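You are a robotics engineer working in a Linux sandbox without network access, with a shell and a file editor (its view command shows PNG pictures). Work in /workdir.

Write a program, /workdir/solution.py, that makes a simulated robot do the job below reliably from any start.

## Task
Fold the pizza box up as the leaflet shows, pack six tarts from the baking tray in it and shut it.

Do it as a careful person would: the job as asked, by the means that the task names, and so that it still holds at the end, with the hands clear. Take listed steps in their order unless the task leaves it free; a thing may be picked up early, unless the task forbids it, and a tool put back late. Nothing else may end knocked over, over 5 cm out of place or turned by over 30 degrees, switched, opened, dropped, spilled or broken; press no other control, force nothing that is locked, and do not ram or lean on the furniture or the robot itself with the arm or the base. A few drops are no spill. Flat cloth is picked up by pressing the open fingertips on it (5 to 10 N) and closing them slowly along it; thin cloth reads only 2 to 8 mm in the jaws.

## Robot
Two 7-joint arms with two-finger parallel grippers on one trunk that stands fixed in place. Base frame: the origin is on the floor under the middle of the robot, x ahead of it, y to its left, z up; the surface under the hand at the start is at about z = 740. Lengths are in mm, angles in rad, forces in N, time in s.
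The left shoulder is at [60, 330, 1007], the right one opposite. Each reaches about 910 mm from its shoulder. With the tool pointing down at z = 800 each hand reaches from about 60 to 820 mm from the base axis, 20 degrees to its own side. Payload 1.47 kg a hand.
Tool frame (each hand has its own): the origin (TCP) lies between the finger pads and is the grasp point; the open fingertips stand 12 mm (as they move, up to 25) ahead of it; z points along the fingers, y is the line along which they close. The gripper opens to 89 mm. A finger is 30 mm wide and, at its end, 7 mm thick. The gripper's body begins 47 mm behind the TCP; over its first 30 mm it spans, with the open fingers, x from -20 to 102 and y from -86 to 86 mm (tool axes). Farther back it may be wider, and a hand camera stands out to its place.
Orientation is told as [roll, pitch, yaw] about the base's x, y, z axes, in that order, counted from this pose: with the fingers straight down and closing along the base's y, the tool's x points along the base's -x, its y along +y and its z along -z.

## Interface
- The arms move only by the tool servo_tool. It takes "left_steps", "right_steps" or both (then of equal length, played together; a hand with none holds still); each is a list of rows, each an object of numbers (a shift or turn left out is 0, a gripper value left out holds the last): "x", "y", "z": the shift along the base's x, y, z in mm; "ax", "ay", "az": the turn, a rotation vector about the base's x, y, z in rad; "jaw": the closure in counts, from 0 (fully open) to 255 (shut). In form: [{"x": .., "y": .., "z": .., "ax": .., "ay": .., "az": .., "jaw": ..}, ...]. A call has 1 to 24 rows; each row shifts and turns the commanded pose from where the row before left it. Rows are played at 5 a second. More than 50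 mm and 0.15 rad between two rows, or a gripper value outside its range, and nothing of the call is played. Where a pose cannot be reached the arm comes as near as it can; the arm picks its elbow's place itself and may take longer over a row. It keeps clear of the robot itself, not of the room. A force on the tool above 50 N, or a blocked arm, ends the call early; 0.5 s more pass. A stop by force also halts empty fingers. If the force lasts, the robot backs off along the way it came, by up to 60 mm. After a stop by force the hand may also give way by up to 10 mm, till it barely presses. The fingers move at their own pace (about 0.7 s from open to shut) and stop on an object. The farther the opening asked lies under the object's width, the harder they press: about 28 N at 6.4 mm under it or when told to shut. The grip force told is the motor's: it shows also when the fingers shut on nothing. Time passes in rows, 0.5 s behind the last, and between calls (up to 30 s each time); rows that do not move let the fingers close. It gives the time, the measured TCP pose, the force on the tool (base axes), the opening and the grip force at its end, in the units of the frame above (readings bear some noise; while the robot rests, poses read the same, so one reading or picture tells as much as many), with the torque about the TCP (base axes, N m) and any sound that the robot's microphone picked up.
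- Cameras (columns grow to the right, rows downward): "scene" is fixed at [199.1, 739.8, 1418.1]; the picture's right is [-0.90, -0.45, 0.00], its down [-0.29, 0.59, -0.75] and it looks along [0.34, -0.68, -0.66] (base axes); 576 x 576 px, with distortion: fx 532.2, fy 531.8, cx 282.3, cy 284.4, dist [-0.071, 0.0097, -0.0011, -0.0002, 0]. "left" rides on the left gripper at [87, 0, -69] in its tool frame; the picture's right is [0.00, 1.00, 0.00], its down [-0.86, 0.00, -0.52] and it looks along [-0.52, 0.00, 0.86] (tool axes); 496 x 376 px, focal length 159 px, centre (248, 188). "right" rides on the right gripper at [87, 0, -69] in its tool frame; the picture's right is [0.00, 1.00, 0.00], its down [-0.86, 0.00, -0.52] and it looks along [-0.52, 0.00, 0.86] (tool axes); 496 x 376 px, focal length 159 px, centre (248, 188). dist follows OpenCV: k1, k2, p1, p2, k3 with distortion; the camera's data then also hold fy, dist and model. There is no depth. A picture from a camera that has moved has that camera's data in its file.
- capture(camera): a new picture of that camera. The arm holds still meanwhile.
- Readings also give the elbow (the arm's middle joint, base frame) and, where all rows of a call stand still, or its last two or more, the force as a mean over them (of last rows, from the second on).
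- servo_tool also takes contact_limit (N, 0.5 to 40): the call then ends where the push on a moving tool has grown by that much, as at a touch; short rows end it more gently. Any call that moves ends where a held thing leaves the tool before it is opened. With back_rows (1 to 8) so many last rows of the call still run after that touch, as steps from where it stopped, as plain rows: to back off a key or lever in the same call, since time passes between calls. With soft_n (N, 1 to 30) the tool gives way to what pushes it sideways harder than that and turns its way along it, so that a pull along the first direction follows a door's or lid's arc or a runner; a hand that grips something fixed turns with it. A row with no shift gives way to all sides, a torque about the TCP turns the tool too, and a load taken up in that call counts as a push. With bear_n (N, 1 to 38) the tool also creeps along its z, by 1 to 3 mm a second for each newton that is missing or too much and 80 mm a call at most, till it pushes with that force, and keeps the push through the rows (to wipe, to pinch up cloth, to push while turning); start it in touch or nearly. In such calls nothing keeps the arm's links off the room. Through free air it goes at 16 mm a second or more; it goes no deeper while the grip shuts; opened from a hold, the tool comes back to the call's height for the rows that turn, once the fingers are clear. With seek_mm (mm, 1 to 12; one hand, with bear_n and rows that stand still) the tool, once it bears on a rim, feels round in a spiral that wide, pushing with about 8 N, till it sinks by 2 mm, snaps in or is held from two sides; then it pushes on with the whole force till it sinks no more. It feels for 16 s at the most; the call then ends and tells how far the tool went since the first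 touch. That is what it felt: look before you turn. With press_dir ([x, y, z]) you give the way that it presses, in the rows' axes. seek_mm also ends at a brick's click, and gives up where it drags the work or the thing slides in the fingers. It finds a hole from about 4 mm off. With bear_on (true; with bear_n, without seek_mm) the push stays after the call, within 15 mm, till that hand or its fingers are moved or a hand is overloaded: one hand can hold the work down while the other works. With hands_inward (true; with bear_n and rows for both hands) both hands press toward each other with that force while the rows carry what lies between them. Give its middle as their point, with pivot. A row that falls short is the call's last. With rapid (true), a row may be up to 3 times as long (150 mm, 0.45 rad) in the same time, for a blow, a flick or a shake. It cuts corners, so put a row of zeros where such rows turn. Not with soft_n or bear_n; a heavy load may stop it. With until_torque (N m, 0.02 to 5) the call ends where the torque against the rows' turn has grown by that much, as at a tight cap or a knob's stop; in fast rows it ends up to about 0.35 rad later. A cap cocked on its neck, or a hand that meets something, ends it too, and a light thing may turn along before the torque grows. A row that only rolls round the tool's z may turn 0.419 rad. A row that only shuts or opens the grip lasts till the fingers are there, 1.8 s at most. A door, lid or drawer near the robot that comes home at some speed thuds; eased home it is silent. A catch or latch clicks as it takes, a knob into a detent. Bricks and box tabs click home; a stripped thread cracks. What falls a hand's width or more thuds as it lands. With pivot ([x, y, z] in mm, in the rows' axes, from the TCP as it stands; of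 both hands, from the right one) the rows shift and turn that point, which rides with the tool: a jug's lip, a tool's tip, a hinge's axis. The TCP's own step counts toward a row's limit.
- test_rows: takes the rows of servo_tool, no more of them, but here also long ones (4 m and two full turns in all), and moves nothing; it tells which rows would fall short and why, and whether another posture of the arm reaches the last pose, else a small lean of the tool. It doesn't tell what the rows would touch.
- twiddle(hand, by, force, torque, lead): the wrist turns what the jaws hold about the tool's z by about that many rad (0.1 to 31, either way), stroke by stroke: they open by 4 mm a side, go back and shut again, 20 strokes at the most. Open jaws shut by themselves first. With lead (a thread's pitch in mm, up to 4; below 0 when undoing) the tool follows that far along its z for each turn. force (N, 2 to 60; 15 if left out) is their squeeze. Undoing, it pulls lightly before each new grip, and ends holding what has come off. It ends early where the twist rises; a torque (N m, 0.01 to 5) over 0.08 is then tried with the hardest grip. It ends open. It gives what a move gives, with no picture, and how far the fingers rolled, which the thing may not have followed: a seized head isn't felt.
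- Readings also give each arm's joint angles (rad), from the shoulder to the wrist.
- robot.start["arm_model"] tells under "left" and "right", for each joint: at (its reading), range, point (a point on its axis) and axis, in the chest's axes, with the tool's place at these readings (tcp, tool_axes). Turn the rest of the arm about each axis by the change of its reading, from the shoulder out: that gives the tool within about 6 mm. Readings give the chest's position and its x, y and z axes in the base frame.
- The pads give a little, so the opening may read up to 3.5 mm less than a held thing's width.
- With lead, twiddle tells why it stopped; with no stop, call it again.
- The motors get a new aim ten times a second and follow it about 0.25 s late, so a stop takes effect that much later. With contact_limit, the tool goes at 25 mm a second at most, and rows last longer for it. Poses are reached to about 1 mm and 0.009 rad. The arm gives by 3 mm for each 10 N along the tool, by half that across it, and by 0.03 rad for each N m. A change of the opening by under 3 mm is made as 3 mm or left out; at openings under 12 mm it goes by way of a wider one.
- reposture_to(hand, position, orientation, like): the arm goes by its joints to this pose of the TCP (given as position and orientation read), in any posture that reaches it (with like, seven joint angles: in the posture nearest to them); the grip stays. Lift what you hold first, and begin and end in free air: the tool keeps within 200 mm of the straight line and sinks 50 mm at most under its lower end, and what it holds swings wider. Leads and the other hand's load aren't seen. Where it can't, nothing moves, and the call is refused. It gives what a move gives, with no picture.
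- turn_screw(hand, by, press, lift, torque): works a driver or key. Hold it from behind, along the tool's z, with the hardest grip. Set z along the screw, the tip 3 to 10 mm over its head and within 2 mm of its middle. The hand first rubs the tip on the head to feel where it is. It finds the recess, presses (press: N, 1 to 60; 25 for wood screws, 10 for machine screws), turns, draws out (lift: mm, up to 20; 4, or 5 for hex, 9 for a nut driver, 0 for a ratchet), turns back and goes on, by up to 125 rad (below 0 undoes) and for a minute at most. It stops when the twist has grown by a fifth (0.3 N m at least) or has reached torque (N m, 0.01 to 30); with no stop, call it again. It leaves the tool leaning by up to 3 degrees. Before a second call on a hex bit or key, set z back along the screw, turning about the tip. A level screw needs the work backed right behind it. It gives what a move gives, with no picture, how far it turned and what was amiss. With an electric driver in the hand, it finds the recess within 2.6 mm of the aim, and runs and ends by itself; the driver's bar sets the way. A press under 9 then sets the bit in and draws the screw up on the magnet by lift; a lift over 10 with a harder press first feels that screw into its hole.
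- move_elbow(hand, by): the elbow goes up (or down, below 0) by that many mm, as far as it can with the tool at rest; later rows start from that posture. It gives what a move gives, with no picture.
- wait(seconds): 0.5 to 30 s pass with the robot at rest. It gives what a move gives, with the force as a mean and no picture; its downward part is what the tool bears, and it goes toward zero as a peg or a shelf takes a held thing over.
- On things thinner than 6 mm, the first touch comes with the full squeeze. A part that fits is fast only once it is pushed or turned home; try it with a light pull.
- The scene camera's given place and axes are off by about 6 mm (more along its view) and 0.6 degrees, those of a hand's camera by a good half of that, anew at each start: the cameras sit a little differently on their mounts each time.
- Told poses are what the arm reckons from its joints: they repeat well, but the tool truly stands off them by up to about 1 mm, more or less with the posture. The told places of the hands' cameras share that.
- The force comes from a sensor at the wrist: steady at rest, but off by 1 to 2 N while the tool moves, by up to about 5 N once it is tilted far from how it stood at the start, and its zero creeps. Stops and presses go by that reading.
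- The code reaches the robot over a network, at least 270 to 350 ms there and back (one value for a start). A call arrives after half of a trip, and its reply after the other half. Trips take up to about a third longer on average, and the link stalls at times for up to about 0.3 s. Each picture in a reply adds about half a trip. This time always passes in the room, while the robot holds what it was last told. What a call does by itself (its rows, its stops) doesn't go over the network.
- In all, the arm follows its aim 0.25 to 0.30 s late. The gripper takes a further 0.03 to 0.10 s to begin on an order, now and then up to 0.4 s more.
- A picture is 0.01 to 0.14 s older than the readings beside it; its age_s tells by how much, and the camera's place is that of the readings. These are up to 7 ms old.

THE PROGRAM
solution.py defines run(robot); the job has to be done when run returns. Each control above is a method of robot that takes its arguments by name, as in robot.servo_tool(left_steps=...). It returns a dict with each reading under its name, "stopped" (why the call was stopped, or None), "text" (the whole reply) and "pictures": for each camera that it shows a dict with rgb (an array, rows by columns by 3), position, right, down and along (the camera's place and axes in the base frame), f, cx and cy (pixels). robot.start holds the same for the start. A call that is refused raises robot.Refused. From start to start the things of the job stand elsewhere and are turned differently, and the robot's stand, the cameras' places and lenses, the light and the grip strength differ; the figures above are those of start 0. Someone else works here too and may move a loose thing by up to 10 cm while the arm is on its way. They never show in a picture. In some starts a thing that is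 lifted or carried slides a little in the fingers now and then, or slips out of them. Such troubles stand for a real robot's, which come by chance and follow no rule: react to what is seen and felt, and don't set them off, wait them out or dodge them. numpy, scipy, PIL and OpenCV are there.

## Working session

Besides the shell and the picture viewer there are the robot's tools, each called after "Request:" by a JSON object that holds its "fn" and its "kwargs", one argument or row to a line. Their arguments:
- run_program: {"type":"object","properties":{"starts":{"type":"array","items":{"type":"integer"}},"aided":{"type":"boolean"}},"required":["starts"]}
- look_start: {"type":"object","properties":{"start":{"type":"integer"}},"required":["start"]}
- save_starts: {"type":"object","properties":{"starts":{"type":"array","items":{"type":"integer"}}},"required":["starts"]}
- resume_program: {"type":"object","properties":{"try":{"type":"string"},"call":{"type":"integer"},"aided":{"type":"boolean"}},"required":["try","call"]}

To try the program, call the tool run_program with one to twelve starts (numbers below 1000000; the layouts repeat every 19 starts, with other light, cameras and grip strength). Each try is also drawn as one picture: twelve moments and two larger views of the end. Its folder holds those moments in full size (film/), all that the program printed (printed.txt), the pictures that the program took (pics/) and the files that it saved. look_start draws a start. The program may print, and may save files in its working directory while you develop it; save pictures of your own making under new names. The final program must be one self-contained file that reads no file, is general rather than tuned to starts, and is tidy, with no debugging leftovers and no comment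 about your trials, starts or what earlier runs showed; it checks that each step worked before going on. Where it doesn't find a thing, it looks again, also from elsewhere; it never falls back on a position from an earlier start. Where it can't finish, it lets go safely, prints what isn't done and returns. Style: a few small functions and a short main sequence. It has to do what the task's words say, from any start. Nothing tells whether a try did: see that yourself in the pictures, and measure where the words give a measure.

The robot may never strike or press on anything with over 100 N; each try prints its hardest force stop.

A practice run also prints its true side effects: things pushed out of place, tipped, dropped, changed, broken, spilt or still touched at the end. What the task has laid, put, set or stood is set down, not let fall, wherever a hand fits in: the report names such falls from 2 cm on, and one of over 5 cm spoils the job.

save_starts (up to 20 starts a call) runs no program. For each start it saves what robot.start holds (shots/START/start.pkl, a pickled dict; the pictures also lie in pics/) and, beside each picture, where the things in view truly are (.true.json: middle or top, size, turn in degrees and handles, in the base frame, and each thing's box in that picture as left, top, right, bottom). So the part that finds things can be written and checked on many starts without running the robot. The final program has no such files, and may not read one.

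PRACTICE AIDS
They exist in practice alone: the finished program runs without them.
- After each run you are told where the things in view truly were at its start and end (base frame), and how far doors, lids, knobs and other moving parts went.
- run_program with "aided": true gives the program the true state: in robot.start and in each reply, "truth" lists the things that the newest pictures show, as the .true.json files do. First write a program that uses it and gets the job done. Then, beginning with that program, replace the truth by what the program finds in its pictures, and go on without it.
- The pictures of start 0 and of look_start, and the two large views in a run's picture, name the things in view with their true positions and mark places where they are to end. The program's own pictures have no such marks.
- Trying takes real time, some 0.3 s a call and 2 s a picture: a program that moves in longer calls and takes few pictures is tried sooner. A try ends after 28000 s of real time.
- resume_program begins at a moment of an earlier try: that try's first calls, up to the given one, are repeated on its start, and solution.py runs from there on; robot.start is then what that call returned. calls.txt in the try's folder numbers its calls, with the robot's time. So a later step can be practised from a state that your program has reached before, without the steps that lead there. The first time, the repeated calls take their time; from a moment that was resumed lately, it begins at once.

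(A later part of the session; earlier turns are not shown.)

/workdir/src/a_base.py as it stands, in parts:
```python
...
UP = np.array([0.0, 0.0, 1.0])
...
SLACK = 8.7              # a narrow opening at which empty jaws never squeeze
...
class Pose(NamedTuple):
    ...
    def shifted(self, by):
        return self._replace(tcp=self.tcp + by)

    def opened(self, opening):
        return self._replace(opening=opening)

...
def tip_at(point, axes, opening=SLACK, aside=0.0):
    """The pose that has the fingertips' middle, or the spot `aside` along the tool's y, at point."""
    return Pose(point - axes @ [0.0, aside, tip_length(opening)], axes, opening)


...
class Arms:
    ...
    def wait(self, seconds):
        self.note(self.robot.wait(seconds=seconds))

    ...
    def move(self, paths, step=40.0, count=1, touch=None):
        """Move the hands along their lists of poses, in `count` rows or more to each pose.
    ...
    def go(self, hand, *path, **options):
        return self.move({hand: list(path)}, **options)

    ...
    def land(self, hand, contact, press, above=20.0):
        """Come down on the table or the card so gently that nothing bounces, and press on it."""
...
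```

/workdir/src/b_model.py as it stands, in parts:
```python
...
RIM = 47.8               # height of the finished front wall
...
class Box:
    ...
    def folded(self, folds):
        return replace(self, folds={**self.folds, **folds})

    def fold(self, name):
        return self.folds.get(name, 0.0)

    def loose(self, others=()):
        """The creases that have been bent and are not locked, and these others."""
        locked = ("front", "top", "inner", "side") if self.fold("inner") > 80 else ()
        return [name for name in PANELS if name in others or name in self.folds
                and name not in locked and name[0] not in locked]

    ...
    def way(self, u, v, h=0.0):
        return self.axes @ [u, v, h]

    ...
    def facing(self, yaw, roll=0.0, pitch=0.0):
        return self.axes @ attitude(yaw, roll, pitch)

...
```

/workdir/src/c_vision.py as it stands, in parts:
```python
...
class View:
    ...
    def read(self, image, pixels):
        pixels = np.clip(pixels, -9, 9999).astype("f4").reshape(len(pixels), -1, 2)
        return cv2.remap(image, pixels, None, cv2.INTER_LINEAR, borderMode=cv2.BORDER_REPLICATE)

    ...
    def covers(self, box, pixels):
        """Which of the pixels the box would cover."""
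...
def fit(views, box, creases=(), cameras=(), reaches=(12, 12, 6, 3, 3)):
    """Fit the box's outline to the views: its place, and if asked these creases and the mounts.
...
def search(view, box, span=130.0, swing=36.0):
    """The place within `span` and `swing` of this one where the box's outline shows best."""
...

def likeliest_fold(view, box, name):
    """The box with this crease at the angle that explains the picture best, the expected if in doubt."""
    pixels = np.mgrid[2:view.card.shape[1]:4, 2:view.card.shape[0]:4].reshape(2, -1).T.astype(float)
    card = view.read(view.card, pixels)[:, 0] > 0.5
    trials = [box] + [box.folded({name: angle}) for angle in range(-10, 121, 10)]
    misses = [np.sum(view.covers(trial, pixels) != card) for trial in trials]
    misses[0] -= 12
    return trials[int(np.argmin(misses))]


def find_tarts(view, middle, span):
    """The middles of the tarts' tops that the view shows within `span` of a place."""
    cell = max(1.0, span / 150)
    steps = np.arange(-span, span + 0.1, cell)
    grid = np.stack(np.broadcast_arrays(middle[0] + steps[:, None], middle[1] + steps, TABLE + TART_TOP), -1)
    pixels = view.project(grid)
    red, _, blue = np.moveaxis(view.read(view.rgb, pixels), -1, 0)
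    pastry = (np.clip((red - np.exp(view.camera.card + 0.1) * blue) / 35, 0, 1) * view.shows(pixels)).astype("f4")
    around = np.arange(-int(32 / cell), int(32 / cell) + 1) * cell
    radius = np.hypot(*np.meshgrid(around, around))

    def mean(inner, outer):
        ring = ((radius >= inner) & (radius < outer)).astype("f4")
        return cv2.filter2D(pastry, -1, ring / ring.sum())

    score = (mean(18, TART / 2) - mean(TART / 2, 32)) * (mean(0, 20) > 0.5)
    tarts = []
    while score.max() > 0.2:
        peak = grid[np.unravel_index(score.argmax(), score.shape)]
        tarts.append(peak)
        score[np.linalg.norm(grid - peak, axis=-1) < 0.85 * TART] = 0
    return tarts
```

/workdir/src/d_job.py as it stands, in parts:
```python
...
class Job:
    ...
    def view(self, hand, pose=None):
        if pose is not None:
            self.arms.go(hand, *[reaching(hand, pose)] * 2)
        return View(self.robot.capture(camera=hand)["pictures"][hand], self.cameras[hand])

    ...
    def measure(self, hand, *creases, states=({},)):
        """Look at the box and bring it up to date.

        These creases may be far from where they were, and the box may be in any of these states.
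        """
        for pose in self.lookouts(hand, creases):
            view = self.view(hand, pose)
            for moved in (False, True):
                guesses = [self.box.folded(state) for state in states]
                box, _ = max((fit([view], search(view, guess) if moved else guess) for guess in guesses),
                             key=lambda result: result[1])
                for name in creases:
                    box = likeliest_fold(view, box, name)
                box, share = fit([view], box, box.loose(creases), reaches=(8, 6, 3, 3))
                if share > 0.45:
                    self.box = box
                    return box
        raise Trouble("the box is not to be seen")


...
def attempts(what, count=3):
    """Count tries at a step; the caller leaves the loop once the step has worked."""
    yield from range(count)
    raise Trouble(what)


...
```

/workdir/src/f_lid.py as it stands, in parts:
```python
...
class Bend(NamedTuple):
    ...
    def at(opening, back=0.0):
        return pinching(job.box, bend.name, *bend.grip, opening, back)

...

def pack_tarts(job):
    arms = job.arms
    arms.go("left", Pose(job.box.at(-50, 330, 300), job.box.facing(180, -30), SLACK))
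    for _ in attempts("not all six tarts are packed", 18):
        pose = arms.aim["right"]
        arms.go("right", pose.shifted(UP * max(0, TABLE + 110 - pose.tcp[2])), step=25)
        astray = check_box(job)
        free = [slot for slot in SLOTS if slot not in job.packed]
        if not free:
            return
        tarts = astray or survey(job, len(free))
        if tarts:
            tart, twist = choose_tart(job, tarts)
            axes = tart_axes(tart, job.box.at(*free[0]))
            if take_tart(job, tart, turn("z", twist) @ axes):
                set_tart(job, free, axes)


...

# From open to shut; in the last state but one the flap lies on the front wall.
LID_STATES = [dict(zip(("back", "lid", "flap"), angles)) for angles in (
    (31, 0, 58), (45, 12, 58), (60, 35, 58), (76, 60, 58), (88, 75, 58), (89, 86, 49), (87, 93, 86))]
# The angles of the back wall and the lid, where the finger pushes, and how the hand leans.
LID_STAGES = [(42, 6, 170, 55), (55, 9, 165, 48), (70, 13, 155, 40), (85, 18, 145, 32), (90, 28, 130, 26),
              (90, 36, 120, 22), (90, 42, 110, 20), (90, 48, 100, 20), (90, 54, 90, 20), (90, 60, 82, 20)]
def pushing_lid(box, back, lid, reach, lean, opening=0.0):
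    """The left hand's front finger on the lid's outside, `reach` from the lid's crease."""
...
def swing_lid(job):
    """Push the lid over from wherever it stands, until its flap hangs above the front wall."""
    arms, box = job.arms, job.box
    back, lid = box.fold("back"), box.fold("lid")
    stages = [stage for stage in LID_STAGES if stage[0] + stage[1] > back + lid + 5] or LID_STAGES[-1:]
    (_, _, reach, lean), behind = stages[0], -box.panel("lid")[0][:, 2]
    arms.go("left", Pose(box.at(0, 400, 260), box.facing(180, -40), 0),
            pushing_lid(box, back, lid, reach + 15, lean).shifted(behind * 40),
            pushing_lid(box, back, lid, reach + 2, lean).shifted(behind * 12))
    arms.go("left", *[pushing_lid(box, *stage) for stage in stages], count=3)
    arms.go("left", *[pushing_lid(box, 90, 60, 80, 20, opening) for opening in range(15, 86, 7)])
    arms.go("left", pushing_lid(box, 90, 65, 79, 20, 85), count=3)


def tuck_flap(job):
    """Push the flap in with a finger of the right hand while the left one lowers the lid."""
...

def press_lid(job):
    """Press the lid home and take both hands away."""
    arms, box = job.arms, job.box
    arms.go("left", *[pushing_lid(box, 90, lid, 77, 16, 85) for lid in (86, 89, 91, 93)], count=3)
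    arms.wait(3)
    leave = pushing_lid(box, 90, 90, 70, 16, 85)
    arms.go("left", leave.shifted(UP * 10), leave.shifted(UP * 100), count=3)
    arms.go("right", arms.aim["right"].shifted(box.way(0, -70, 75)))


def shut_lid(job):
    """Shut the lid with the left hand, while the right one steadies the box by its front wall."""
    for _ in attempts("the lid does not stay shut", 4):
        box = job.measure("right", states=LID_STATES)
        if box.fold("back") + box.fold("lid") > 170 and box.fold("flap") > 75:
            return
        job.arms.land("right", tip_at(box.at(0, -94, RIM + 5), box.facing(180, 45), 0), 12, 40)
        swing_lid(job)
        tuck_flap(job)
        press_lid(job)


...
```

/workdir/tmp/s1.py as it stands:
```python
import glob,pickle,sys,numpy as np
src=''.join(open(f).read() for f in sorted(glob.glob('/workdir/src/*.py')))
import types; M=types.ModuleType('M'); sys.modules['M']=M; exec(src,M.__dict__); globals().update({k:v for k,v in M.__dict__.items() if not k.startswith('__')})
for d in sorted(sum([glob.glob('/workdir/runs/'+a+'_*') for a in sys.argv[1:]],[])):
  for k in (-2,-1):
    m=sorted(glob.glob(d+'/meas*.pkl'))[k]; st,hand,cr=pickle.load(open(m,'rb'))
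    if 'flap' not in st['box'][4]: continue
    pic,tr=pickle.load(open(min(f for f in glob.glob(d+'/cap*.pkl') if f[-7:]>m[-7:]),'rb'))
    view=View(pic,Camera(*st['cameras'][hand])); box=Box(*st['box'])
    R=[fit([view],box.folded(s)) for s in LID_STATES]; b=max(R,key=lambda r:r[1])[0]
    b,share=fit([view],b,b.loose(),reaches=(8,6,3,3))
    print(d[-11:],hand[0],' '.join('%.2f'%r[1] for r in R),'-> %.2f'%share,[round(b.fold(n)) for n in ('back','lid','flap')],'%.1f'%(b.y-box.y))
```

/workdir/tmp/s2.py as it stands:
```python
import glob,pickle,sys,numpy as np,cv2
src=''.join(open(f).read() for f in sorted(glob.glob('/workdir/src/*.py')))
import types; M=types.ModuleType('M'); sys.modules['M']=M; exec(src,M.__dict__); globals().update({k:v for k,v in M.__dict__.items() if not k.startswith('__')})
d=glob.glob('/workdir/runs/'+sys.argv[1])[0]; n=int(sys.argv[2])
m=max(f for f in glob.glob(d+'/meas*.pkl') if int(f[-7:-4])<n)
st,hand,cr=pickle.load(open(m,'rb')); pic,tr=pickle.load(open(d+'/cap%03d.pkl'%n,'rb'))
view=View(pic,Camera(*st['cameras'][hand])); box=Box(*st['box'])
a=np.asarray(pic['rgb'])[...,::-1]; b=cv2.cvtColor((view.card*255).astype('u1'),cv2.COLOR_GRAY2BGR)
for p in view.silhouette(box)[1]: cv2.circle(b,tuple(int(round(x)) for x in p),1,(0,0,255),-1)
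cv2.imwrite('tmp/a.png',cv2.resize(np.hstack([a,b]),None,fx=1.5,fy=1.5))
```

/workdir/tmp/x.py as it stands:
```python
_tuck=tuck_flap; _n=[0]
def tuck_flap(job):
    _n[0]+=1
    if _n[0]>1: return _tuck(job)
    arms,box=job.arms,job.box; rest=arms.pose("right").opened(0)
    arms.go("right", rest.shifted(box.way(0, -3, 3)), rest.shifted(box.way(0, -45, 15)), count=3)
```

```bash
cd /workdir && python3 - <<'E'
p='src/c_vision.py'; s=open(p).read()
old=s[s.index("def likeliest_fold"):s.index("def find_tarts")]
new='''def likeliest(view, boxes, favour=0):
    """The box that explains the picture best; the first may miss so many more pixels."""
    pixels = np.mgrid[2:view.card.shape[1]:4, 2:view.card.shape[0]:4].reshape(2, -1).T.astype(float)
    card = view.read(view.card, pixels)[:, 0] > 0.5
    misses = [np.sum(view.covers(box, pixels) != card) for box in boxes]
    misses[0] -= favour
    return boxes[int(np.argmin(misses))]


'''
s=s.replace(old,new); open(p,'w').write(s)
p='src/d_job.py'; s=open(p).read()
old=s[s.index("                guesses = [self"):s.index("                box, share = fit([view], box, box.loose(creases)")]
new='''                guesses = [self.box.folded(state) for state in states]
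                box = likeliest(view, [fit([view], search(view, guess) if moved else guess)[0] for guess in guesses])
                for name in creases:
                    box = likeliest(view, [box] + [box.folded({name: angle}) for angle in range(-10, 121, 10)], 12)
'''
s=s.replace(old,new); open(p,'w').write(s)
s=open('tmp/s1.py').read()
s=s.replace("b=max(R,key=lambda r:r[1])[0]","""b=likeliest(view,[r[0] for r in R]); pixels = np.mgrid[2:view.card.shape[1]:4, 2:view.card.shape[0]:4].reshape(2, -1).T.astype(float); card = view.read(view.card, pixels)[:, 0] > 0.5; MM=np.array([np.sum(view.covers(r[0], pixels) != card) for r in R])""").replace("' '.join('%.2f'%r[1] for r in R)","MM-MM.min()")
open('tmp/s1.py','w').write(s)
E
python3 tmp/s1.py 081 083 085
```

```text
/081_start1 r [   0  122  430 1213 1097 1117 1044] -> 0.93 [35, -2, 58] -0.2
/081_start1 l [1726 1932  796 1028  237   29    0] -> 0.92 [85, 92, 86] 0.5
/081_start2 r [   0  117  425 1194 1070 1114 1028] -> 0.93 [33, 1, 58] 0.1
/081_start2 l [1698 1893  454  867  165    0    5] -> 0.96 [93, 83, 55] 2.3
/081_start3 r [   0  137  425 1177 1043 1083 1017] -> 0.92 [32, 0, 58] -0.0
/081_start3 l [1738 1963  767  985  218   22    0] -> 0.97 [86, 90, 86] 1.9
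/081_start4 r [   0  124  397 1189 1063  998 1033] -> 0.95 [32, 5, 58] 0.1
/081_start4 l [1632 1791  501  937  222   25    0] -> 0.94 [85, 92, 86] 0.2
/081_start5 r [   0  131  468 1207 1090  982 1033] -> 0.94 [32, 3, 58] 0.1
/081_start5 l [1699 1928  465  960  201   17    0] -> 0.97 [86, 90, 86] 0.6
083_start10 r [   0  146  421 1134 1004 1048  994] -> 0.94 [31, -2, 58] -0.2
083_start10 l [1839 2115  837 1050  226   20    0] -> 0.98 [85, 92, 86] 0.7
083_start11 r [   0  125  453 1170 1054 1091 1018] -> 0.93 [34, -2, 58] -0.2
083_start11 l [1781 1992  807 1065  237   16    0] -> 0.93 [85, 92, 86] 1.1
083_start12 r [   0  108  426 1147 1021 1072 1018] -> 0.87 [33, 4, 58] -0.1
083_start12 l [1714 1891  791  959  227   20    0] -> 0.96 [85, 92, 86] -0.8
083_start13 r [   0  121  463 1175 1030 1080 1023] -> 0.88 [35, -4, 58] -0.0
083_start13 l [1745 1969  789 1021  220   24    0] -> 0.96 [85, 91, 86] 1.2
/083_start8 r [   0  112  375 1123 1023 1060 1002] -> 0.88 [35, -2, 58] 0.1
/083_start8 l [1807 2081  845 1080  235   20    0] -> 0.98 [85, 92, 86] 0.5
/083_start9 r [   0  122  447 1206 1076  996 1039] -> 0.92 [34, 1, 58] -0.0
/083_start9 l [1615 1760  463  865  197   32    0] -> 0.96 [85, 92, 86] 0.9
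/085_start9 r [   0  121  441 1202 1070  992 1036] -> 0.92 [33, 1, 58] -0.0
/085_start9 r [1100 1272 1593  284   72    0   80] -> 0.94 [89, 86, 51] 0.2
```

```bash
cd /workdir && ./mk "RESUME=('083_start9',8)" "$(cat tmp/x.py)"
```

```text
(no output)
```

Request:
{"fn": "resume_program", "kwargs": {
  "try": "083_start9",
  "call": 361,
  "aided": true
}}

```text
start 9: the program ran to its end; ended at 1072 s after 102 calls; force stops 0; side effects: none; picture: runs/086_start9/film.png
truly, at the start (base frame, mm): pizza box middle [586.0, 153.0, 741.0], turned 3.0 degrees; tart middle [707.0, -206.0, 754.0], turned 12.0 degrees; pizza box inside top [586.0, 155.0, 743.0], turned 3.0 degrees; tart middle [628.0, -118.0, 754.0], turned -159.0 degrees; tart middle [711.0, -123.0, 754.0], turned -45.0 degrees; tart middle [623.0, -201.0, 754.0], turned -102.0 degrees; tart middle [539.0, -196.0, 754.0], turned 144.0 degrees; tart middle [544.0, -113.0, 754.0], turned 87.0 degrees; pizza box left side middle [467.0, 147.0, 741.0], turned to 0.0 degrees (shut 90.0, open 0.0); pizza box left back ear middle [461.0, 271.0, 741.0], turned to 0.0 degrees (shut 90.0, open 0.0); pizza box left front ear middle [473.0, 21.0, 741.0], turned to -0.0 degrees (shut 90.0, open 0.0); pizza box back wall middle [580.0, 277.0, 741.0], turned to -0.0 degrees (shut 90.0, open 0.0); pizza box front wall middle [592.0, 29.0, 741.0], turned to -0.0 degrees (shut 90.0, open 0.0); pizza box wall top middle [593.0, 3.0, 741.0], turned to 0.0 degrees (shut 90.0, open 0.0); pizza box inner wall middle [594.0, -22.0, 741.0], turned to 0.0 degrees (shut 90.0, open 0.0); pizza box left lid wing middle [465.0, 394.0, 741.0], turned to 0.0 degrees (shut 90.0, open 0.0)
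truly, at the end (base frame, mm): pizza box middle [439.0, 71.0, 741.0], turned 0.0 degrees; tart middle [495.0, 122.0, 753.0], turned 144.0 degrees; pizza box inside top [439.0, 73.0, 743.0], turned 0.0 degrees; tart middle [384.0, 122.0, 753.0], turned 87.0 degrees; tart middle [438.0, 101.0, 753.0], turned -102.0 degrees; tart middle [496.0, 46.0, 753.0], turned -159.0 degrees; tart middle [383.0, 47.0, 753.0], turned 11.0 degrees; tart middle [439.0, 26.0, 753.0], turned -45.0 degrees; pizza box lid middle [439.0, 78.0, 783.0], turned to 94.6 degrees (shut 90.0, open 0.0); pizza box back wall middle [438.0, 174.0, 764.0], turned to 87.3 degrees (shut 90.0, open 0.0); pizza box right back ear middle [509.0, 170.0, 764.0], turned to 89.4 degrees (shut 90.0, open 0.0); pizza box left back ear middle [367.0, 169.0, 764.0], turned to 89.4 degrees (shut 90.0, open 0.0); pizza box right lid wing middle [531.0, 77.0, 766.0], turned to 87.7 degrees (shut 90.0, open 0.0); pizza box left lid wing middle [346.0, 75.0, 766.0], turned to 87.7 degrees (shut 90.0, open 0.0); pizza box right side middle [535.0, 72.0, 764.0], turned to 90.0 degrees (shut 90.0, open 0.0); pizza box left side middle [342.0, 70.0, 764.0], turned to 90.0 degrees (shut 90.0, open 0.0)
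truly, parts that move: pizza box left side turns from 90 (shut) to 0 (open) degrees: 0 at the start, 0 to 90.2 on the way, 90 at the end; pizza box left back ear turns from 90 (shut) to 0 (open) degrees: 0 at the start, 0 to 90 on the way, 89.4 at the end; pizza box left front ear turns from 90 (shut) to 0 (open) degrees: -0 at the start, -0 to -0 on the way, -0 at the end; pizza box back wall turns from 90 (shut) to 0 (open) degrees: -0 at the start, -0 to 90.6 on the way, 87.3 at the end; pizza box front wall turns from 90 (shut) to 0 (open) degrees: -0 at the start, -0 to 90.6 on the way, 89.4 at the end; pizza box wall top turns from 90 (shut) to 0 (open) degrees: 0 at the start, 0 to 92.6 on the way, 92.2 at the end; pizza box inner wall turns from 90 (shut) to 0 (open) degrees: 0 at the start, 0 to 86.9 on the way, 86.9 at the end; pizza box left lid wing turns from 90 (shut) to 0 (open) degrees: 0 at the start, 0 to 87.8 on the way, 87.7 at the end
Letting go: the lid does not stay shut
```

```bash
cd /workdir && W=130 ./lg - | tail -n +19; python3 tmp/s1.py 086
```

```text
377  R 398,-41,1010 F0,-1,0 w9.9    
378 cap right    
   MEAS right 438.2,68.3,y0.0  err 2.2 0.3 0.0  q0.93
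379  R 438,-42,816 F0,-3,4 w0.0    BW=88 FL=47 box=437,69,741,y0,t0
380  R 438,-43,811 F1,-3,18 w0.0    FL=33 LID=90
381  R 439,-43,811 F1,-3,15 w0.0    
382  L 437,98,832 F0,0,-0 w0.0    FL=30
383  L 437,109,853 F0,0,0 w0.0    
384  L 438,147,826 F0,0,0 w85.3    FW=91
385  L 438,144,820 F0,0,0 w85.3    
386  R 437,-88,824 F1,-2,1 w0.0    FL=48 FW=89 LID=87
387  L 438,139,806 F0,0,-0 w85.3 R 437,-59,863 F0,-2,0 w59.8    
388  R 436,-2,849 F1,-2,0 w59.8    
389  L 438,139,802 F0,0,0 w85.3 R 437,-4,842 F-1,-2,2 w59.8    
390  L 438,138,798 F0,0,0 w85.3 R 437,-6,835 F0,-3,3 w60.9    FL=42
391  L 438,138,794 F0,0,0 w85.3 R 437,-8,832 F1,-2,3 w60.9    
392  R 436,-55,849 F0,-2,1 w59.8    BW=90 FL=45
393  L 438,136,789 F-2,-1,10 w88.1    FL=34
394 wait    
395  L 437,145,888 F0,0,-1 w85.3    BW=88 FL=48
396  R 436,-125,924 F1,-2,1 w59.8    
397  R 397,-41,1009 F0,-0,0 w8.2    
398 cap right    
   MEAS right 438.5,68.7,y0.0  err 1.5 -0.3 0.0  q0.91
399  R 438,-43,814 F-1,-3,5 w0.0    FL=45
400  R 439,-43,811 F0,-5,17 w0.0    FL=35 LID=90 box=437,70,741,y0,t0
401  R 439,-43,811 F0,-4,18 w0.0    
402  L 437,98,832 F0,0,-1 w0.0    FL=33
403  L 437,108,852 F0,0,0 w0.0    
404  L 437,146,826 F0,0,0 w85.3    
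405  L 438,143,819 F0,0,0 w85.3    
406  R 438,-88,823 F1,-2,1 w0.0    FL=46 LID=88
407  L 438,139,806 F0,1,-1 w85.3 R 438,-59,862 F1,-2,1 w60.5    
408  R 437,-1,849 F0,-2,1 w59.8    FL=48
409  L 438,139,802 F0,0,0 w85.3 R 438,-3,841 F0,-2,2 w59.8    
410  L 438,138,798 F0,1,0 w85.7 R 438,-6,834 F0,-3,3 w60.9    FL=41
411  L 437,137,793 F0,1,0 w85.3 R 437,-7,832 F2,-2,3 w60.9    
412  R 437,-54,848 F0,-2,1 w60.5    BW=90 FL=44 LID=86
413  L 438,136,789 F-2,0,10 w88.1    FL=35
414 wait    FL=33
415  L 437,144,889 F0,0,0 w85.3    BW=88 FL=47 LID=88
416  R 436,-124,924 F0,-2,1 w60.5    
417  R 398,-41,1008 F0,-1,0 w8.8    
418 cap right    
   MEAS right 438.9,69.9,y0.1  err 1.9 -0.1 0.1  q0.92
419  R 439,-41,814 F0,-3,4 w0.0    T(494,122,753) T(437,101,753) T(438,26,753) box=438,71,741,y0,t0
420  R 439,-43,811 F0,-6,17 w0.0    T(383,122,753) T(382,47,753) FL=36 LID=90
421  R 439,-43,811 F0,-4,18 w0.0    T(495,46,753) 
422  L 438,100,832 F0,0,0 w0.0    FL=34
423  L 438,109,852 F0,0,-1 w0.0    
424  L 438,147,826 F0,0,-0 w85.3    
425  L 438,144,820 F0,0,0 w85.3    
426  R 438,-88,823 F0,-2,1 w0.0    FL=48 LID=88
427  L 438,140,806 F0,1,-1 w85.3 R 437,-58,862 F0,-2,1 w60.5    LID=85
428  R 437,0,849 F0,-2,1 w60.5    FL=52
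429  L 438,139,802 F0,0,0 w85.3 R 437,-2,841 F0,-2,2 w60.5    FL=47 LID=87
430  L 438,139,798 F0,0,0 w85.3 R 438,-5,834 F0,-2,3 w60.9    FL=42
431  L 438,138,794 F0,0,0 w85.3 R 437,-6,831 F2,-2,3 w60.9    
432  R 437,-53,849 F0,-2,1 w60.5    BW=90 FL=44
433  L 438,136,790 F-2,0,9 w87.7    FL=36
434 wait    FL=34
435  L 438,146,889 F0,0,-0 w85.3    BW=88 FL=48
436  R 437,-124,924 F0,-2,1 w60.5    
PRINT Letting go: the lid does not stay shut
437  L 438,146,890 F0,0,0 w85.3    
438  L 437,171,977 F0,0,-0 w85.3    
439  R 436,-122,924 F1,-2,0 w60.5    
440  R 437,-187,988 F0,-2,0 w60.5    
441  R 397,-40,1008 F0,-1,0 w8.5    
442 cap right    
   MEAS right 439.7,71.2,y0.5  err 1.7 0.2 0.5  q0.97
443  R 439,-40,815 F-1,-4,6 w0.0    FL=44 LID=89
444  R 440,-40,811 F-1,-5,20 w0.0    FL=32 box=439,72,741,y0,t0
445  R 440,-40,811 F-2,-4,19 w0.0    
446  L 438,100,831 F0,0,0 w0.0    FL=29
447  L 439,110,852 F0,0,0 w0.0    
448  L 439,148,826 F0,0,0 w85.3    
449  L 439,146,819 F0,0,0 w85.3    
450  R 440,-85,823 F0,-2,1 w0.0    BW=86 FL=46 LID=86
451  L 439,141,805 F0,1,0 w85.3 R 440,-57,861 F0,-2,1 w59.8    LID=81
452  R 440,-1,849 F1,-7,2 w61.2    FL=107 box=439,73,741,y1,t0
453  L 439,142,802 F0,4,2 w86.4 R 440,-2,841 F0,-6,2 w61.2    T(495,125,753) LID=83
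454  L 440,141,799 F-1,5,2 w86.7 R 440,-4,834 F0,-6,2 w60.9    FL=102 LID=85 box=439,74,741,y1,t0
455  L 440,141,795 F0,6,6 w87.0 R 440,-6,831 F2,-5,0 w60.9    FL=99 box=439,73,741,y1,t0
456  R 440,-52,848 F0,-2,0 w59.8    FL=90 box=439,71,741,y0,t0
457  L 439,139,794 F0,0,2 w86.0 STOP row 4 (left): held thing left tool; command   LID=89
458  L 438,140,786 F1,0,2 w85.7 R 440,-52,850 F1,-2,0 w59.8    FL=86 LID=94
459 wait    
460  L 438,148,889 F0,0,0 w85.3    
461  R 441,-122,926 F0,-2,1 w59.8    
462  R 400,-38,1010 F0,-1,0 w9.5    
463 cap right    
   MEAS right 441.7,70.7,y0.6  err 2.7 -0.3 0.6  q0.93
=== DONE 463 {'FL': 86, 'WT': 93, 'LW': 88, 'FW': 89, 'IW': 86, 'LID': 94, 'RW': 87, 'LS': 90, 'box': '439,71,741,y0,t0', 'RS': 90
/086_start9 r [1110 1281 1607  321   62    0   99] -> 0.97 [87, 87, 50] 1.3
/086_start9 r [1060 1209 1537  259   76   44    0] -> 0.93 [86, 89, 86] -0.5
```

```bash
cd /workdir && python3 - <<'E'
p='src/f_lid.py'; s=open(p).read()
s=s.replace('''def press_lid(job):''','''def lift_flap_in(job):
    """Get under a flap that lies on the front wall, and lift it over the wall into the box."""
    box = job.box
    job.arms.go("right", *[tip_at(box.at(0, v, height), box.facing(180, 45), 0) for v, height in (
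        (-170, 90), (-145, 18), (-112, 18), (-112, 40), (-111, 55), (-105, 60), (-97, 60), (-91, 58))], count=4)
    job.arms.go("left", pushing_lid(box, 90, 84, 78, 20, 85), count=8)
    job.arms.go("right", job.arms.aim["right"].shifted(box.way(0, -40, 15)), count=4)


def press_lid(job):''')
old=s[s.index('''        if box.fold("back") + box.fold("lid") > 170 and'''):s.index('''        press_lid(job)
''')]
new='''        down = box.fold("back") + box.fold("lid") > 168
        if down and box.fold("flap") > 75:
            return
        if not down:
            job.arms.land("right", tip_at(box.at(0, -94, RIM + 5), box.facing(180, 45), 0), 12, 40)
        swing_lid(job)
        (lift_flap_in if down else tuck_flap)(job)
'''
s=s.replace(old,new); open(p,'w').write(s)
E
./mk "RESUME=('083_start9',8)" "$(cat tmp/x.py)" "_att=attempts" "def attempts(w,c=3): return _att(w,3)" "def persist(job,step): step(job); return True"
```

```text
(no output)
```

Request:
{"fn": "resume_program", "kwargs": {
  "try": "083_start9",
  "call": 361,
  "aided": true
}}

```text
start 9: the program ran to its end; ended at 941 s after 48 calls; force stops 0; side effects: none; picture: runs/087_start9/film.png
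truly, at the start (base frame, mm): pizza box middle [586.0, 153.0, 741.0], turned 3.0 degrees; tart middle [707.0, -206.0, 754.0], turned 12.0 degrees; pizza box inside top [586.0, 155.0, 743.0], turned 3.0 degrees; tart middle [628.0, -118.0, 754.0], turned -159.0 degrees; tart middle [711.0, -123.0, 754.0], turned -45.0 degrees; tart middle [623.0, -201.0, 754.0], turned -102.0 degrees; tart middle [539.0, -196.0, 754.0], turned 144.0 degrees; tart middle [544.0, -113.0, 754.0], turned 87.0 degrees; pizza box left side middle [467.0, 147.0, 741.0], turned to 0.0 degrees (shut 90.0, open 0.0); pizza box left back ear middle [461.0, 271.0, 741.0], turned to 0.0 degrees (shut 90.0, open 0.0); pizza box left front ear middle [473.0, 21.0, 741.0], turned to -0.0 degrees (shut 90.0, open 0.0); pizza box back wall middle [580.0, 277.0, 741.0], turned to -0.0 degrees (shut 90.0, open 0.0); pizza box front wall middle [592.0, 29.0, 741.0], turned to -0.0 degrees (shut 90.0, open 0.0); pizza box wall top middle [593.0, 3.0, 741.0], turned to 0.0 degrees (shut 90.0, open 0.0); pizza box inner wall middle [594.0, -22.0, 741.0], turned to 0.0 degrees (shut 90.0, open 0.0); pizza box left lid wing middle [465.0, 394.0, 741.0], turned to 0.0 degrees (shut 90.0, open 0.0)
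truly, at the end (base frame, mm): pizza box middle [438.0, 65.0, 741.0], turned 0.0 degrees; pizza box lid middle [437.0, 72.0, 788.0], turned to 91.0 degrees (shut 90.0, open 0.0); pizza box back wall middle [437.0, 168.0, 764.0], turned to 88.3 degrees (shut 90.0, open 0.0); pizza box lid flap middle [438.0, -43.0, 791.0], turned to -6.2 degrees (shut 90.0, open 0.0); pizza box right lid wing middle [530.0, 69.0, 770.0], turned to 87.7 degrees (shut 90.0, open 0.0); pizza box wall top middle [438.0, -33.0, 786.0], turned to 92.5 degrees (shut 90.0, open 0.0); pizza box right side middle [534.0, 66.0, 764.0], turned to 90.1 degrees (shut 90.0, open 0.0); pizza box left side middle [341.0, 65.0, 764.0], turned to 90.1 degrees (shut 90.0, open 0.0); pizza box front wall middle [438.0, -36.0, 764.0], turned to 89.4 degrees (shut 90.0, open 0.0); pizza box right front ear middle [506.0, -33.0, 764.0], turned to 89.6 degrees (shut 90.0, open 0.0); baking tray middle [625.0, -159.0, 744.0], turned 87.0 degrees; rinse arm middle [655.0, -360.0, 762.0], turned 0.0 degrees; wash arm middle [655.0, -435.0, 764.0], turned 0.0 degrees; wash nozzle middle [545.0, -515.0, 764.0], turned -90.0 degrees
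truly, parts that move: pizza box left side turns from 90 (shut) to 0 (open) degrees: 0 at the start, 0 to 90.2 on the way, 90.1 at the end; pizza box left back ear turns from 90 (shut) to 0 (open) degrees: 0 at the start, 0 to 90 on the way, 89.5 at the end; pizza box left front ear turns from 90 (shut) to 0 (open) degrees: -0 at the start, -0 to -0 on the way, -0 at the end; pizza box back wall turns from 90 (shut) to 0 (open) degrees: -0 at the start, -0 to 90.6 on the way, 88.3 at the end; pizza box front wall turns from 90 (shut) to 0 (open) degrees: -0 at the start, -0 to 89.4 on the way, 89.4 at the end; pizza box wall top turns from 90 (shut) to 0 (open) degrees: 0 at the start, 0 to 92.6 on the way, 92.5 at the end; pizza box inner wall turns from 90 (shut) to 0 (open) degrees: 0 at the start, 0 to 86.6 on the way, 86.6 at the end; pizza box left lid wing turns from 90 (shut) to 0 (open) degrees: 0 at the start, 0 to 87.8 on the way, 87.7 at the end
```

```bash
cd /workdir && W=130 ./lg - | tail -n +19
```

```text
377  R 400,-42,1010 F0,-1,0 w9.9    
378 cap right    
   MEAS right 438.5,67.5,y0.0  err 1.5 -0.5 0.0  q0.94
379  L 438,97,832 F0,0,-1 w0.0    
380  L 438,106,853 F0,0,0 w0.0    
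381  L 438,145,827 F0,0,0 w85.7    
382  L 439,142,819 F0,0,-0 w85.7    
383  R 437,-59,812 F1,-2,0 w0.0    BW=84 LID=72 box=437,69,741,y0,t0
384  R 438,-41,814 F0,-2,1 w0.0    
385  L 439,137,805 F-8,10,28 w90.1    FL=33 LID=78
386  R 438,-81,829 F0,-2,1 w0.0    BW=89 FL=3 LID=84 box=438,69,741,y0,t0
387  L 438,136,794 F1,0,1 w85.3 STOP row 1 (left): held thing left tool; command   box=437,69,741,y0,t0
388  L 438,134,788 F-1,0,8 w86.7 R 438,-81,829 F0,-2,1 w0.0    LID=89
389 wait    FL=0
390  L 437,143,889 F0,0,-1 w84.7    FL=3 LID=91
391  R 438,-150,904 F0,-2,1 w0.0    
392  R 398,-42,1009 F0,-0,0 w9.9    
393 cap right    
   MEAS right 439.9,67.5,y0.0  err 2.9 -1.5 0.0  q0.89
394  L 439,97,831 F0,0,-1 w0.0    
395  L 438,107,852 F0,0,-1 w0.0    
396  L 439,145,826 F0,0,0 w85.7    
397  L 439,143,819 F0,0,0 w85.7    
398  R 439,-59,813 F0,-2,1 w0.0    BW=86 LID=83
399  R 440,-42,815 F1,-6,2 w0.0    T(494,123,753) T(383,123,753) T(437,102,753) T(495,46,753) T(382,48,753) T(438,27,753) BW=84 LI
400  L 440,137,796 F-1,4,7 w87.0    BW=90 FL=-40 LID=81
401  R 439,-81,830 F0,-2,1 w0.0    FL=-6 LID=83 box=438,70,741,y0,t0
402  L 438,137,793 F-0,0,0 w85.7 STOP row 4 (left): held thing left tool; command   T(383,116,753) T(437,95,753) T(494,40,753) T(3
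403  L 440,135,788 F-1,0,6 w87.0 R 439,-80,830 F0,-2,0 w0.0    
404 wait    
405  L 439,143,889 F0,0,-0 w85.7    BW=88 LID=91 box=438,65,741,y0,t0
406  R 440,-151,905 F0,-2,1 w0.0    
=== FAIL                            ~~~~^^^^^
  File "solution.py", line 1336, in shut_lid
    for _ in attempts("the lid does not stay shut", 4):
             ~~~~~~~~^^^^^^^^^^^^^^^^^^^^^^^^^^^^^^^^^
  File "solution.py", line 614, in attempts
    raise Trouble(what)
<run_path>.Trouble: the lid does not stay shut

407 cap left    
408 cap right    
409 cap scene    RF=90
```

```bash
cd /workdir && python3 - <<'E'
p='src/f_lid.py'; s=open(p).read()
old=s[s.index("def lift_flap_in(job):"):s.index("def press_lid(job):")]
s=s.replace(old,'''def reopen_lid(job):
    """Get under a flap that lies on the front wall, and raise the lid by it."""
    def at(v, height):
        return tip_at(job.box.at(0, v, height), job.box.facing(180, 45), 0)

    job.arms.go("right", at(-170, 90), at(-145, 18), at(-112, 18), at(-108, 60), at(-85, 105), at(-50, 145),
                at(-5, 175), count=5)
    job.arms.wait(4)
    job.arms.go("right", at(-160, 175), step=10)


''')
old=s[s.index('''        down = box.fold'''):s.index('''        press_lid(job)
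''')+len('''        press_lid(job)
''')]
new='''        if box.fold("back") + box.fold("lid") < 168:
            job.arms.land("right", tip_at(box.at(0, -94, RIM + 5), box.facing(180, 45), 0), 12, 40)
            swing_lid(job)
            tuck_flap(job)
            press_lid(job)
        elif box.fold("flap") < 75:
            reopen_lid(job)
        else:
            return
'''
s=s.replace(old,new).replace('attempts("the lid does not stay shut", 4)','attempts("the lid does not stay shut", 6)'); open(p,'w').write(s)
E
./mk "RESUME=('083_start9',8)" "$(cat tmp/x.py)" "_att=attempts" "def attempts(w,c=3): return _att(w,4)" "def persist(job,step): step(job); return True"
```

```text
(no output)
```

Request:
{"fn": "resume_program", "kwargs": {
  "try": "083_start9",
  "call": 361,
  "aided": true
}}

```text
start 9: the program ran to its end; ended at 928 s after 36 calls; force stops 0; side effects: pizza box lid is still touched; picture: runs/088_start9/film.png
truly, at the start (base frame, mm): pizza box middle [586.0, 153.0, 741.0], turned 3.0 degrees; tart middle [707.0, -206.0, 754.0], turned 12.0 degrees; pizza box inside top [586.0, 155.0, 743.0], turned 3.0 degrees; tart middle [628.0, -118.0, 754.0], turned -159.0 degrees; tart middle [711.0, -123.0, 754.0], turned -45.0 degrees; tart middle [623.0, -201.0, 754.0], turned -102.0 degrees; tart middle [539.0, -196.0, 754.0], turned 144.0 degrees; tart middle [544.0, -113.0, 754.0], turned 87.0 degrees; pizza box left side middle [467.0, 147.0, 741.0], turned to 0.0 degrees (shut 90.0, open 0.0); pizza box left back ear middle [461.0, 271.0, 741.0], turned to 0.0 degrees (shut 90.0, open 0.0); pizza box left front ear middle [473.0, 21.0, 741.0], turned to -0.0 degrees (shut 90.0, open 0.0); pizza box back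 wall middle [580.0, 277.0, 741.0], turned to -0.0 degrees (shut 90.0, open 0.0); pizza box front wall middle [592.0, 29.0, 741.0], turned to -0.0 degrees (shut 90.0, open 0.0); pizza box wall top middle [593.0, 3.0, 741.0], turned to 0.0 degrees (shut 90.0, open 0.0); pizza box inner wall middle [594.0, -22.0, 741.0], turned to 0.0 degrees (shut 90.0, open 0.0); pizza box left lid wing middle [465.0, 394.0, 741.0], turned to 0.0 degrees (shut 90.0, open 0.0)
truly, at the end (base frame, mm): pizza box middle [435.0, 54.0, 741.0], turned 0.0 degrees; tart middle [492.0, 106.0, 753.0], turned 143.0 degrees; pizza box inside top [435.0, 56.0, 743.0], turned 0.0 degrees; tart middle [381.0, 106.0, 753.0], turned 86.0 degrees; tart middle [435.0, 85.0, 753.0], turned -102.0 degrees; tart middle [492.0, 29.0, 753.0], turned -159.0 degrees; tart middle [379.0, 31.0, 753.0], turned 11.0 degrees; tart middle [436.0, 10.0, 753.0], turned -45.0 degrees; pizza box lid middle [435.0, 117.0, 860.0], turned to 61.5 degrees (shut 90.0, open 0.0); pizza box right lid wing middle [528.0, 101.0, 852.0], turned to 86.3 degrees (shut 90.0, open 0.0); pizza box left lid wing middle [342.0, 101.0, 852.0], turned to 86.3 degrees (shut 90.0, open 0.0); pizza box lid flap middle [435.0, 42.0, 939.0], turned to 47.6 degrees (shut 90.0, open 0.0); pizza box back wall middle [435.0, 166.0, 762.0], turned to 65.1 degrees (shut 90.0, open 0.0); pizza box right back ear middle [507.0, 149.0, 764.0], turned to 97.7 degrees (shut 90.0, open 0.0); pizza box left back ear middle [364.0, 150.0, 764.0], turned to 96.9 degrees (shut 90.0, open 0.0); pizza box wall top middle [435.0, -44.0, 786.0], turned to 92.4 degrees (shut 90.0, open 0.0)
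truly, parts that move: pizza box left side turns from 90 (shut) to 0 (open) degrees: 0 at the start, 0 to 90.2 on the way, 90.1 at the end; pizza box left back ear turns from 90 (shut) to 0 (open) degrees: 0 at the start, 0 to 100.4 on the way, 96.9 at the end; pizza box left front ear turns from 90 (shut) to 0 (open) degrees: -0 at the start, -0 to -0 on the way, -0 at the end; pizza box back wall turns from 90 (shut) to 0 (open) degrees: -0 at the start, -0 to 90.5 on the way, 65.1 at the end; pizza box front wall turns from 90 (shut) to 0 (open) degrees: -0 at the start, -0 to 89.4 on the way, 89.4 at the end; pizza box wall top turns from 90 (shut) to 0 (open) degrees: 0 at the start, 0 to 92.6 on the way, 92.4 at the end; pizza box inner wall turns from 90 (shut) to 0 (open) degrees: 0 at the start, 0 to 86.7 on the way, 86.7 at the end; pizza box left lid wing turns from 90 (shut) to 0 (open) degrees: 0 at the start, 0 to 87.8 on the way, 86.3 at the end
```

```bash
cd /workdir && W=130 ./lg - | tail -n +19
```

```text
377  R 399,-42,1010 F0,-1,0 w9.9    
378 cap right    
   MEAS right 437.8,67.6,y-0.1  err 1.8 -0.4 -0.1  q0.95
379  R 438,-48,835 F0,-2,1 w0.0    BW=71 LID=60 LW=86
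380  R 438,44,932 F0,-6,1 w0.0    BW=65 FL=29 LB=88 RB=88 box=437,68,741,y0,t0
381 wait    
382  R 437,-109,931 F1,-2,1 w0.0    FL=48 LB=95 RB=95
383  R 397,-42,1009 F0,-1,0 w9.9    BW=68 LB=99 RB=100 box=436,68,741,y0,t0
384 cap right    box=436,67,741,y0,t0
   MEAS right 438.9,67.0,y-0.3  err 2.9 -0.0 -0.3  q0.82
385  R 437,-49,834 F1,-2,1 w0.0    T(492,114,753) T(382,115,753) T(436,94,753) T(493,38,753) T(380,40,753) T(436,19,753) BW=70 box
386  R 439,43,932 F1,-5,1 w0.0    BW=62 FL=33 LB=88 LID=62 RB=88
387 wait    
388  R 436,-110,931 F0,-2,1 w0.0    BW=64 FL=48 LB=95 RB=95
389  R 397,-43,1009 F0,-1,0 w9.9    BW=66 LB=100 RB=100 box=436,63,741,y0,t0
390 cap right    box=436,62,741,y0,t0
   MEAS right 437.9,60.2,y0.0  err 1.9 -1.8 0.0  q0.81
391  R 436,-56,834 F0,-2,1 w0.0    T(492,109,753) T(381,109,753) T(435,88,753) T(492,32,753) T(379,34,753) T(436,13,753) BW=68 LID
392  R 437,36,931 F0,-5,1 w0.0    BW=63 FL=33 LB=88 LID=62 RB=90 box=436,58,741,y0,t0
393 wait    
394  R 436,-117,931 F0,-2,1 w0.0    T(492,106,753) T(381,106,753) T(379,31,753) T(435,10,753) FL=48 LB=95 RB=96 box=435,55,741,y0,
=== FAIL                            ~~~~^^^^^
  File "solution.py", line 1338, in shut_lid
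    for _ in attempts("the lid does not stay shut", 6):
             ~~~~~~~~^^^^^^^^^^^^^^^^^^^^^^^^^^^^^^^^^
  File "solution.py", line 614, in attempts
    raise Trouble(what)
<run_path>.Trouble: the lid does not stay shut

395 cap left    BW=65
396 cap right    
397 cap scene    LB=97 RB=98
```

```bash
cd /workdir && python3 tmp/s1.py 088; python3 tmp/s2.py 088_start9 384
```

```text
/088_start9 r [ 980 1131 1445   11   48    0   50] -> 0.82 [68, 105, 47] -0.6
/088_start9 r [ 998 1157 1456   72   50    0   64] -> 0.81 [62, 109, 41] -6.8
```

View /workdir/tmp/a.png

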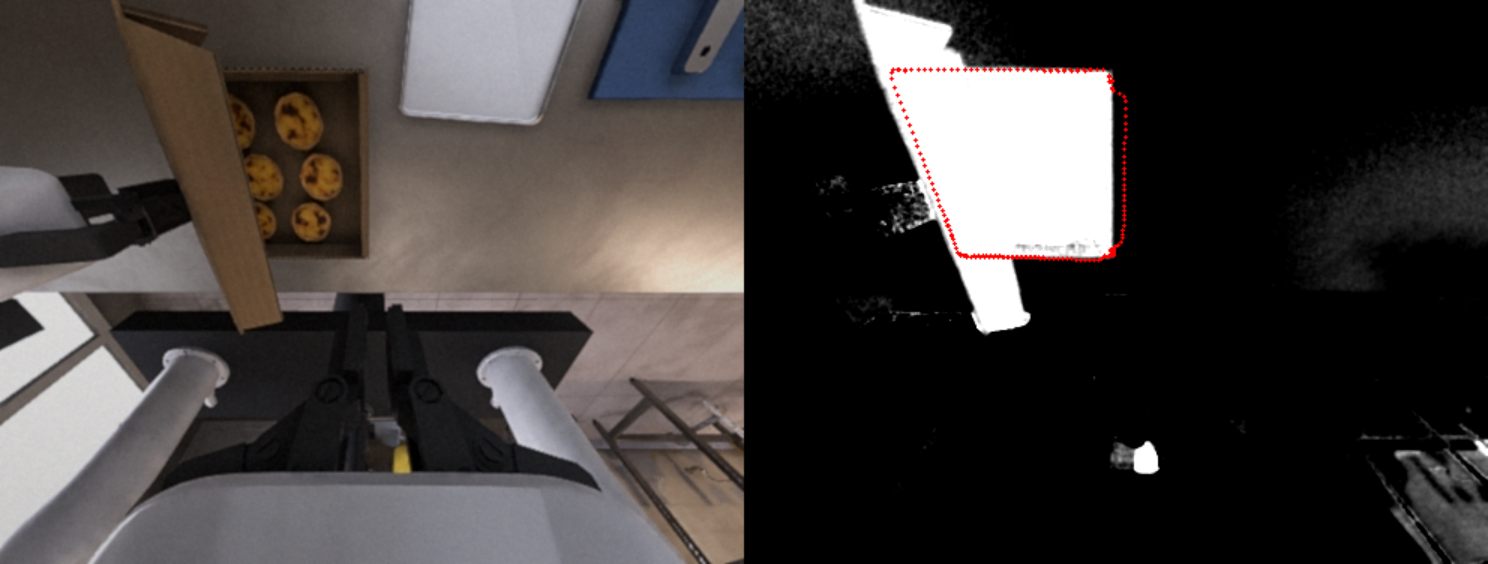

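```bash
cd /workdir && python3 - <<'E'
p='src/f_lid.py'; s=open(p).read()
old=s[s.index("# From open to shut;"):s.index("# The angles of the back wall and the lid, where")]
s=s.replace(old,'''# From open to shut; in the last state but one the flap lies on the front wall.
LID_STATES = [{"back": back, "lid": lid, "flap": 86 if lid > 90 else 54} for back, lid in (
    (31, 0), (38, 6), (45, 14), (50, 24), (55, 33), (60, 42), (63, 50), (66, 56), (69, 60), (75, 61),
    (81, 65), (85, 71), (88, 78), (89, 86), (87, 93))]
''')
s=s.replace('''leave.shifted(UP * 100), count=3)
    arms.go("right", arms.aim["right"].shifted(box.way(0, -70, 75)))
''','''leave.shifted(UP * 100), count=3)
    arms.move({"left": [behind_lid(box)], "right": [arms.aim["right"].shifted(box.way(0, -70, 75))]})
''')
s=s.replace('''    arms.go("left", Pose(box.at(0, 400, 260), box.facing(180, -40), 0),
''','''    arms.go("left", behind_lid(box).opened(0),
''')
s=s.replace('''    arms.go("left", Pose(job.box.at(-50, 330, 300), job.box.facing(180, -30), SLACK))
''','''    arms.go("left", behind_lid(job.box))
''')
s=s.replace('''def pack_tarts(job):''','''def behind_lid(box):
    """Where the left hand waits."""
    return Pose(box.at(-30, 360, 290), box.facing(180, -35), SLACK)


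def pack_tarts(job):''')
open(p,'w').write(s)
E
./mk "RESUME=('083_start9',8)" "$(cat tmp/x.py)" "_att=attempts" "def attempts(w,c=3): return _att(w,4)" "def persist(job,step): step(job); return True"
```

```text
(no output)
```

Request:
{"fn": "resume_program", "kwargs": {
  "try": "083_start9",
  "call": 361,
  "aided": true
}}

```text
start 9: the program ran to its end; ended at 908 s after 31 calls; force stops 1, the hardest at 50 N; side effects: pizza box lid is still touched; pizza box front is still touched; picture: runs/089_start9/film.png
truly, at the start (base frame, mm): pizza box middle [586.0, 153.0, 741.0], turned 3.0 degrees; tart middle [707.0, -206.0, 754.0], turned 12.0 degrees; pizza box inside top [586.0, 155.0, 743.0], turned 3.0 degrees; tart middle [628.0, -118.0, 754.0], turned -159.0 degrees; tart middle [711.0, -123.0, 754.0], turned -45.0 degrees; tart middle [623.0, -201.0, 754.0], turned -102.0 degrees; tart middle [539.0, -196.0, 754.0], turned 144.0 degrees; tart middle [544.0, -113.0, 754.0], turned 87.0 degrees; pizza box left side middle [467.0, 147.0, 741.0], turned to 0.0 degrees (shut 90.0, open 0.0); pizza box left back ear middle [461.0, 271.0, 741.0], turned to 0.0 degrees (shut 90.0, open 0.0); pizza box left front ear middle [473.0, 21.0, 741.0], turned to -0.0 degrees (shut 90.0, open 0.0); pizza box back wall middle [580.0, 277.0, 741.0], turned to -0.0 degrees (shut 90.0, open 0.0); pizza box front wall middle [592.0, 29.0, 741.0], turned to -0.0 degrees (shut 90.0, open 0.0); pizza box wall top middle [593.0, 3.0, 741.0], turned to 0.0 degrees (shut 90.0, open 0.0); pizza box inner wall middle [594.0, -22.0, 741.0], turned to 0.0 degrees (shut 90.0, open 0.0); pizza box left lid wing middle [465.0, 394.0, 741.0], turned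 to 0.0 degrees (shut 90.0, open 0.0)
truly, at the end (base frame, mm): pizza box middle [438.0, 62.0, 741.0], turned 0.0 degrees; tart middle [494.0, 114.0, 753.0], turned 143.0 degrees; pizza box inside top [438.0, 64.0, 743.0], turned 0.0 degrees; tart middle [384.0, 115.0, 753.0], turned 86.0 degrees; tart middle [437.0, 94.0, 753.0], turned -102.0 degrees; tart middle [495.0, 39.0, 753.0], turned -160.0 degrees; tart middle [381.0, 41.0, 753.0], turned 11.0 degrees; tart middle [438.0, 18.0, 753.0], turned -45.0 degrees; pizza box wall top middle [437.0, -36.0, 786.0], turned to 92.2 degrees (shut 90.0, open 0.0); pizza box front wall middle [437.0, -40.0, 764.0], turned to 89.4 degrees (shut 90.0, open 0.0); pizza box inner wall middle [437.0, -33.0, 764.0], turned to 86.9 degrees (shut 90.0, open 0.0); pizza box lid middle [438.0, 127.0, 861.0], turned to 61.1 degrees (shut 90.0, open 0.0); pizza box lid flap middle [438.0, 53.0, 941.0], turned to 49.0 degrees (shut 90.0, open 0.0); pizza box right lid wing middle [531.0, 110.0, 853.0], turned to 86.2 degrees (shut 90.0, open 0.0); pizza box left lid wing middle [345.0, 111.0, 853.0], turned to 86.3 degrees (shut 90.0, open 0.0); pizza box right side middle [534.0, 62.0, 764.0], turned to 90.1 degrees (shut 90.0, open 0.0)
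truly, parts that move: pizza box left side turns from 90 (shut) to 0 (open) degrees: 0 at the start, 0 to 90.2 on the way, 90.1 at the end; pizza box left back ear turns from 90 (shut) to 0 (open) degrees: 0 at the start, 0 to 90 on the way, 87.7 at the end; pizza box left front ear turns from 90 (shut) to 0 (open) degrees: -0 at the start, -0 to -0 on the way, -0 at the end; pizza box back wall turns from 90 (shut) to 0 (open) degrees: -0 at the start, -0 to 90.6 on the way, 89.4 at the end; pizza box front wall turns from 90 (shut) to 0 (open) degrees: -0 at the start, -0 to 89.4 on the way, 89.4 at the end; pizza box wall top turns from 90 (shut) to 0 (open) degrees: 0 at the start, 0 to 92.6 on the way, 92.2 at the end; pizza box inner wall turns from 90 (shut) to 0 (open) degrees: 0 at the start, 0 to 86.9 on the way, 86.9 at the end; pizza box left lid wing turns from 90 (shut) to 0 (open) degrees: 0 at the start, 0 to 87.8 on the way, 86.3 at the end
```

```bash
cd /workdir && W=120 ./lg - | tail -n +18
```

```text
376  L 409,428,1030 F0,0,-1 w9.5 R 438,-157,896 F0,-2,1 w0.0    
377  R 399,-41,1009 F0,-1,0 w9.9    
378 cap right    
   MEAS right 438.0,68.4,y0.0  err 1.0 -0.6 0.0  q0.96
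379  R 438,-47,834 F0,-2,1 w0.0    LID=51 LW=86
380  R 438,47,932 F1,-2,1 w0.0    FL=49
381 wait    
382  R 438,-108,931 F0,-2,0 w0.0    
383  R 399,-40,1009 F0,-0,0 w9.9    
384 cap right    
   MEAS right 439.1,68.5,y-0.1  err 2.1 -0.5 -0.1  q0.94
385  R 439,-42,814 F0,-2,1 w0.0    LB=88
386  R 437,-42,807 F0,-1,10 w0.0    
387  R 437,-42,807 F1,-2,11 w0.0    
388  L 439,203,935 F0,0,-0 w0.0    
389  L 439,116,918 F0,0,0 w0.0 STOP row 7 (right): force on tool passed its lim   T(494,114,753) T(384,115,753) T(437,94
=== FAIL     ~~~~~~~^^^^^^^^^^^^^^^^^^^^^^^^^^^^^^^^^^^^^^^^^^^^^^^^^^^^^^^^^^^^^^^^^^
  File "solution.py", line 210, in go
    return self.move({hand: list(path)}, **options)
           ~~~~~~~~~^^^^^^^^^^^^^^^^^^^^^^^^^^^^^^^
  File "solution.py", line 198, in move
    raise Trouble("a move was stopped: " + stop)
<run_path>.Trouble: a move was stopped: stopped in row 7 (right hand): the force on the tool passed its limit at 50 N (t

390 cap left    
391 cap right    
392 cap scene    
```

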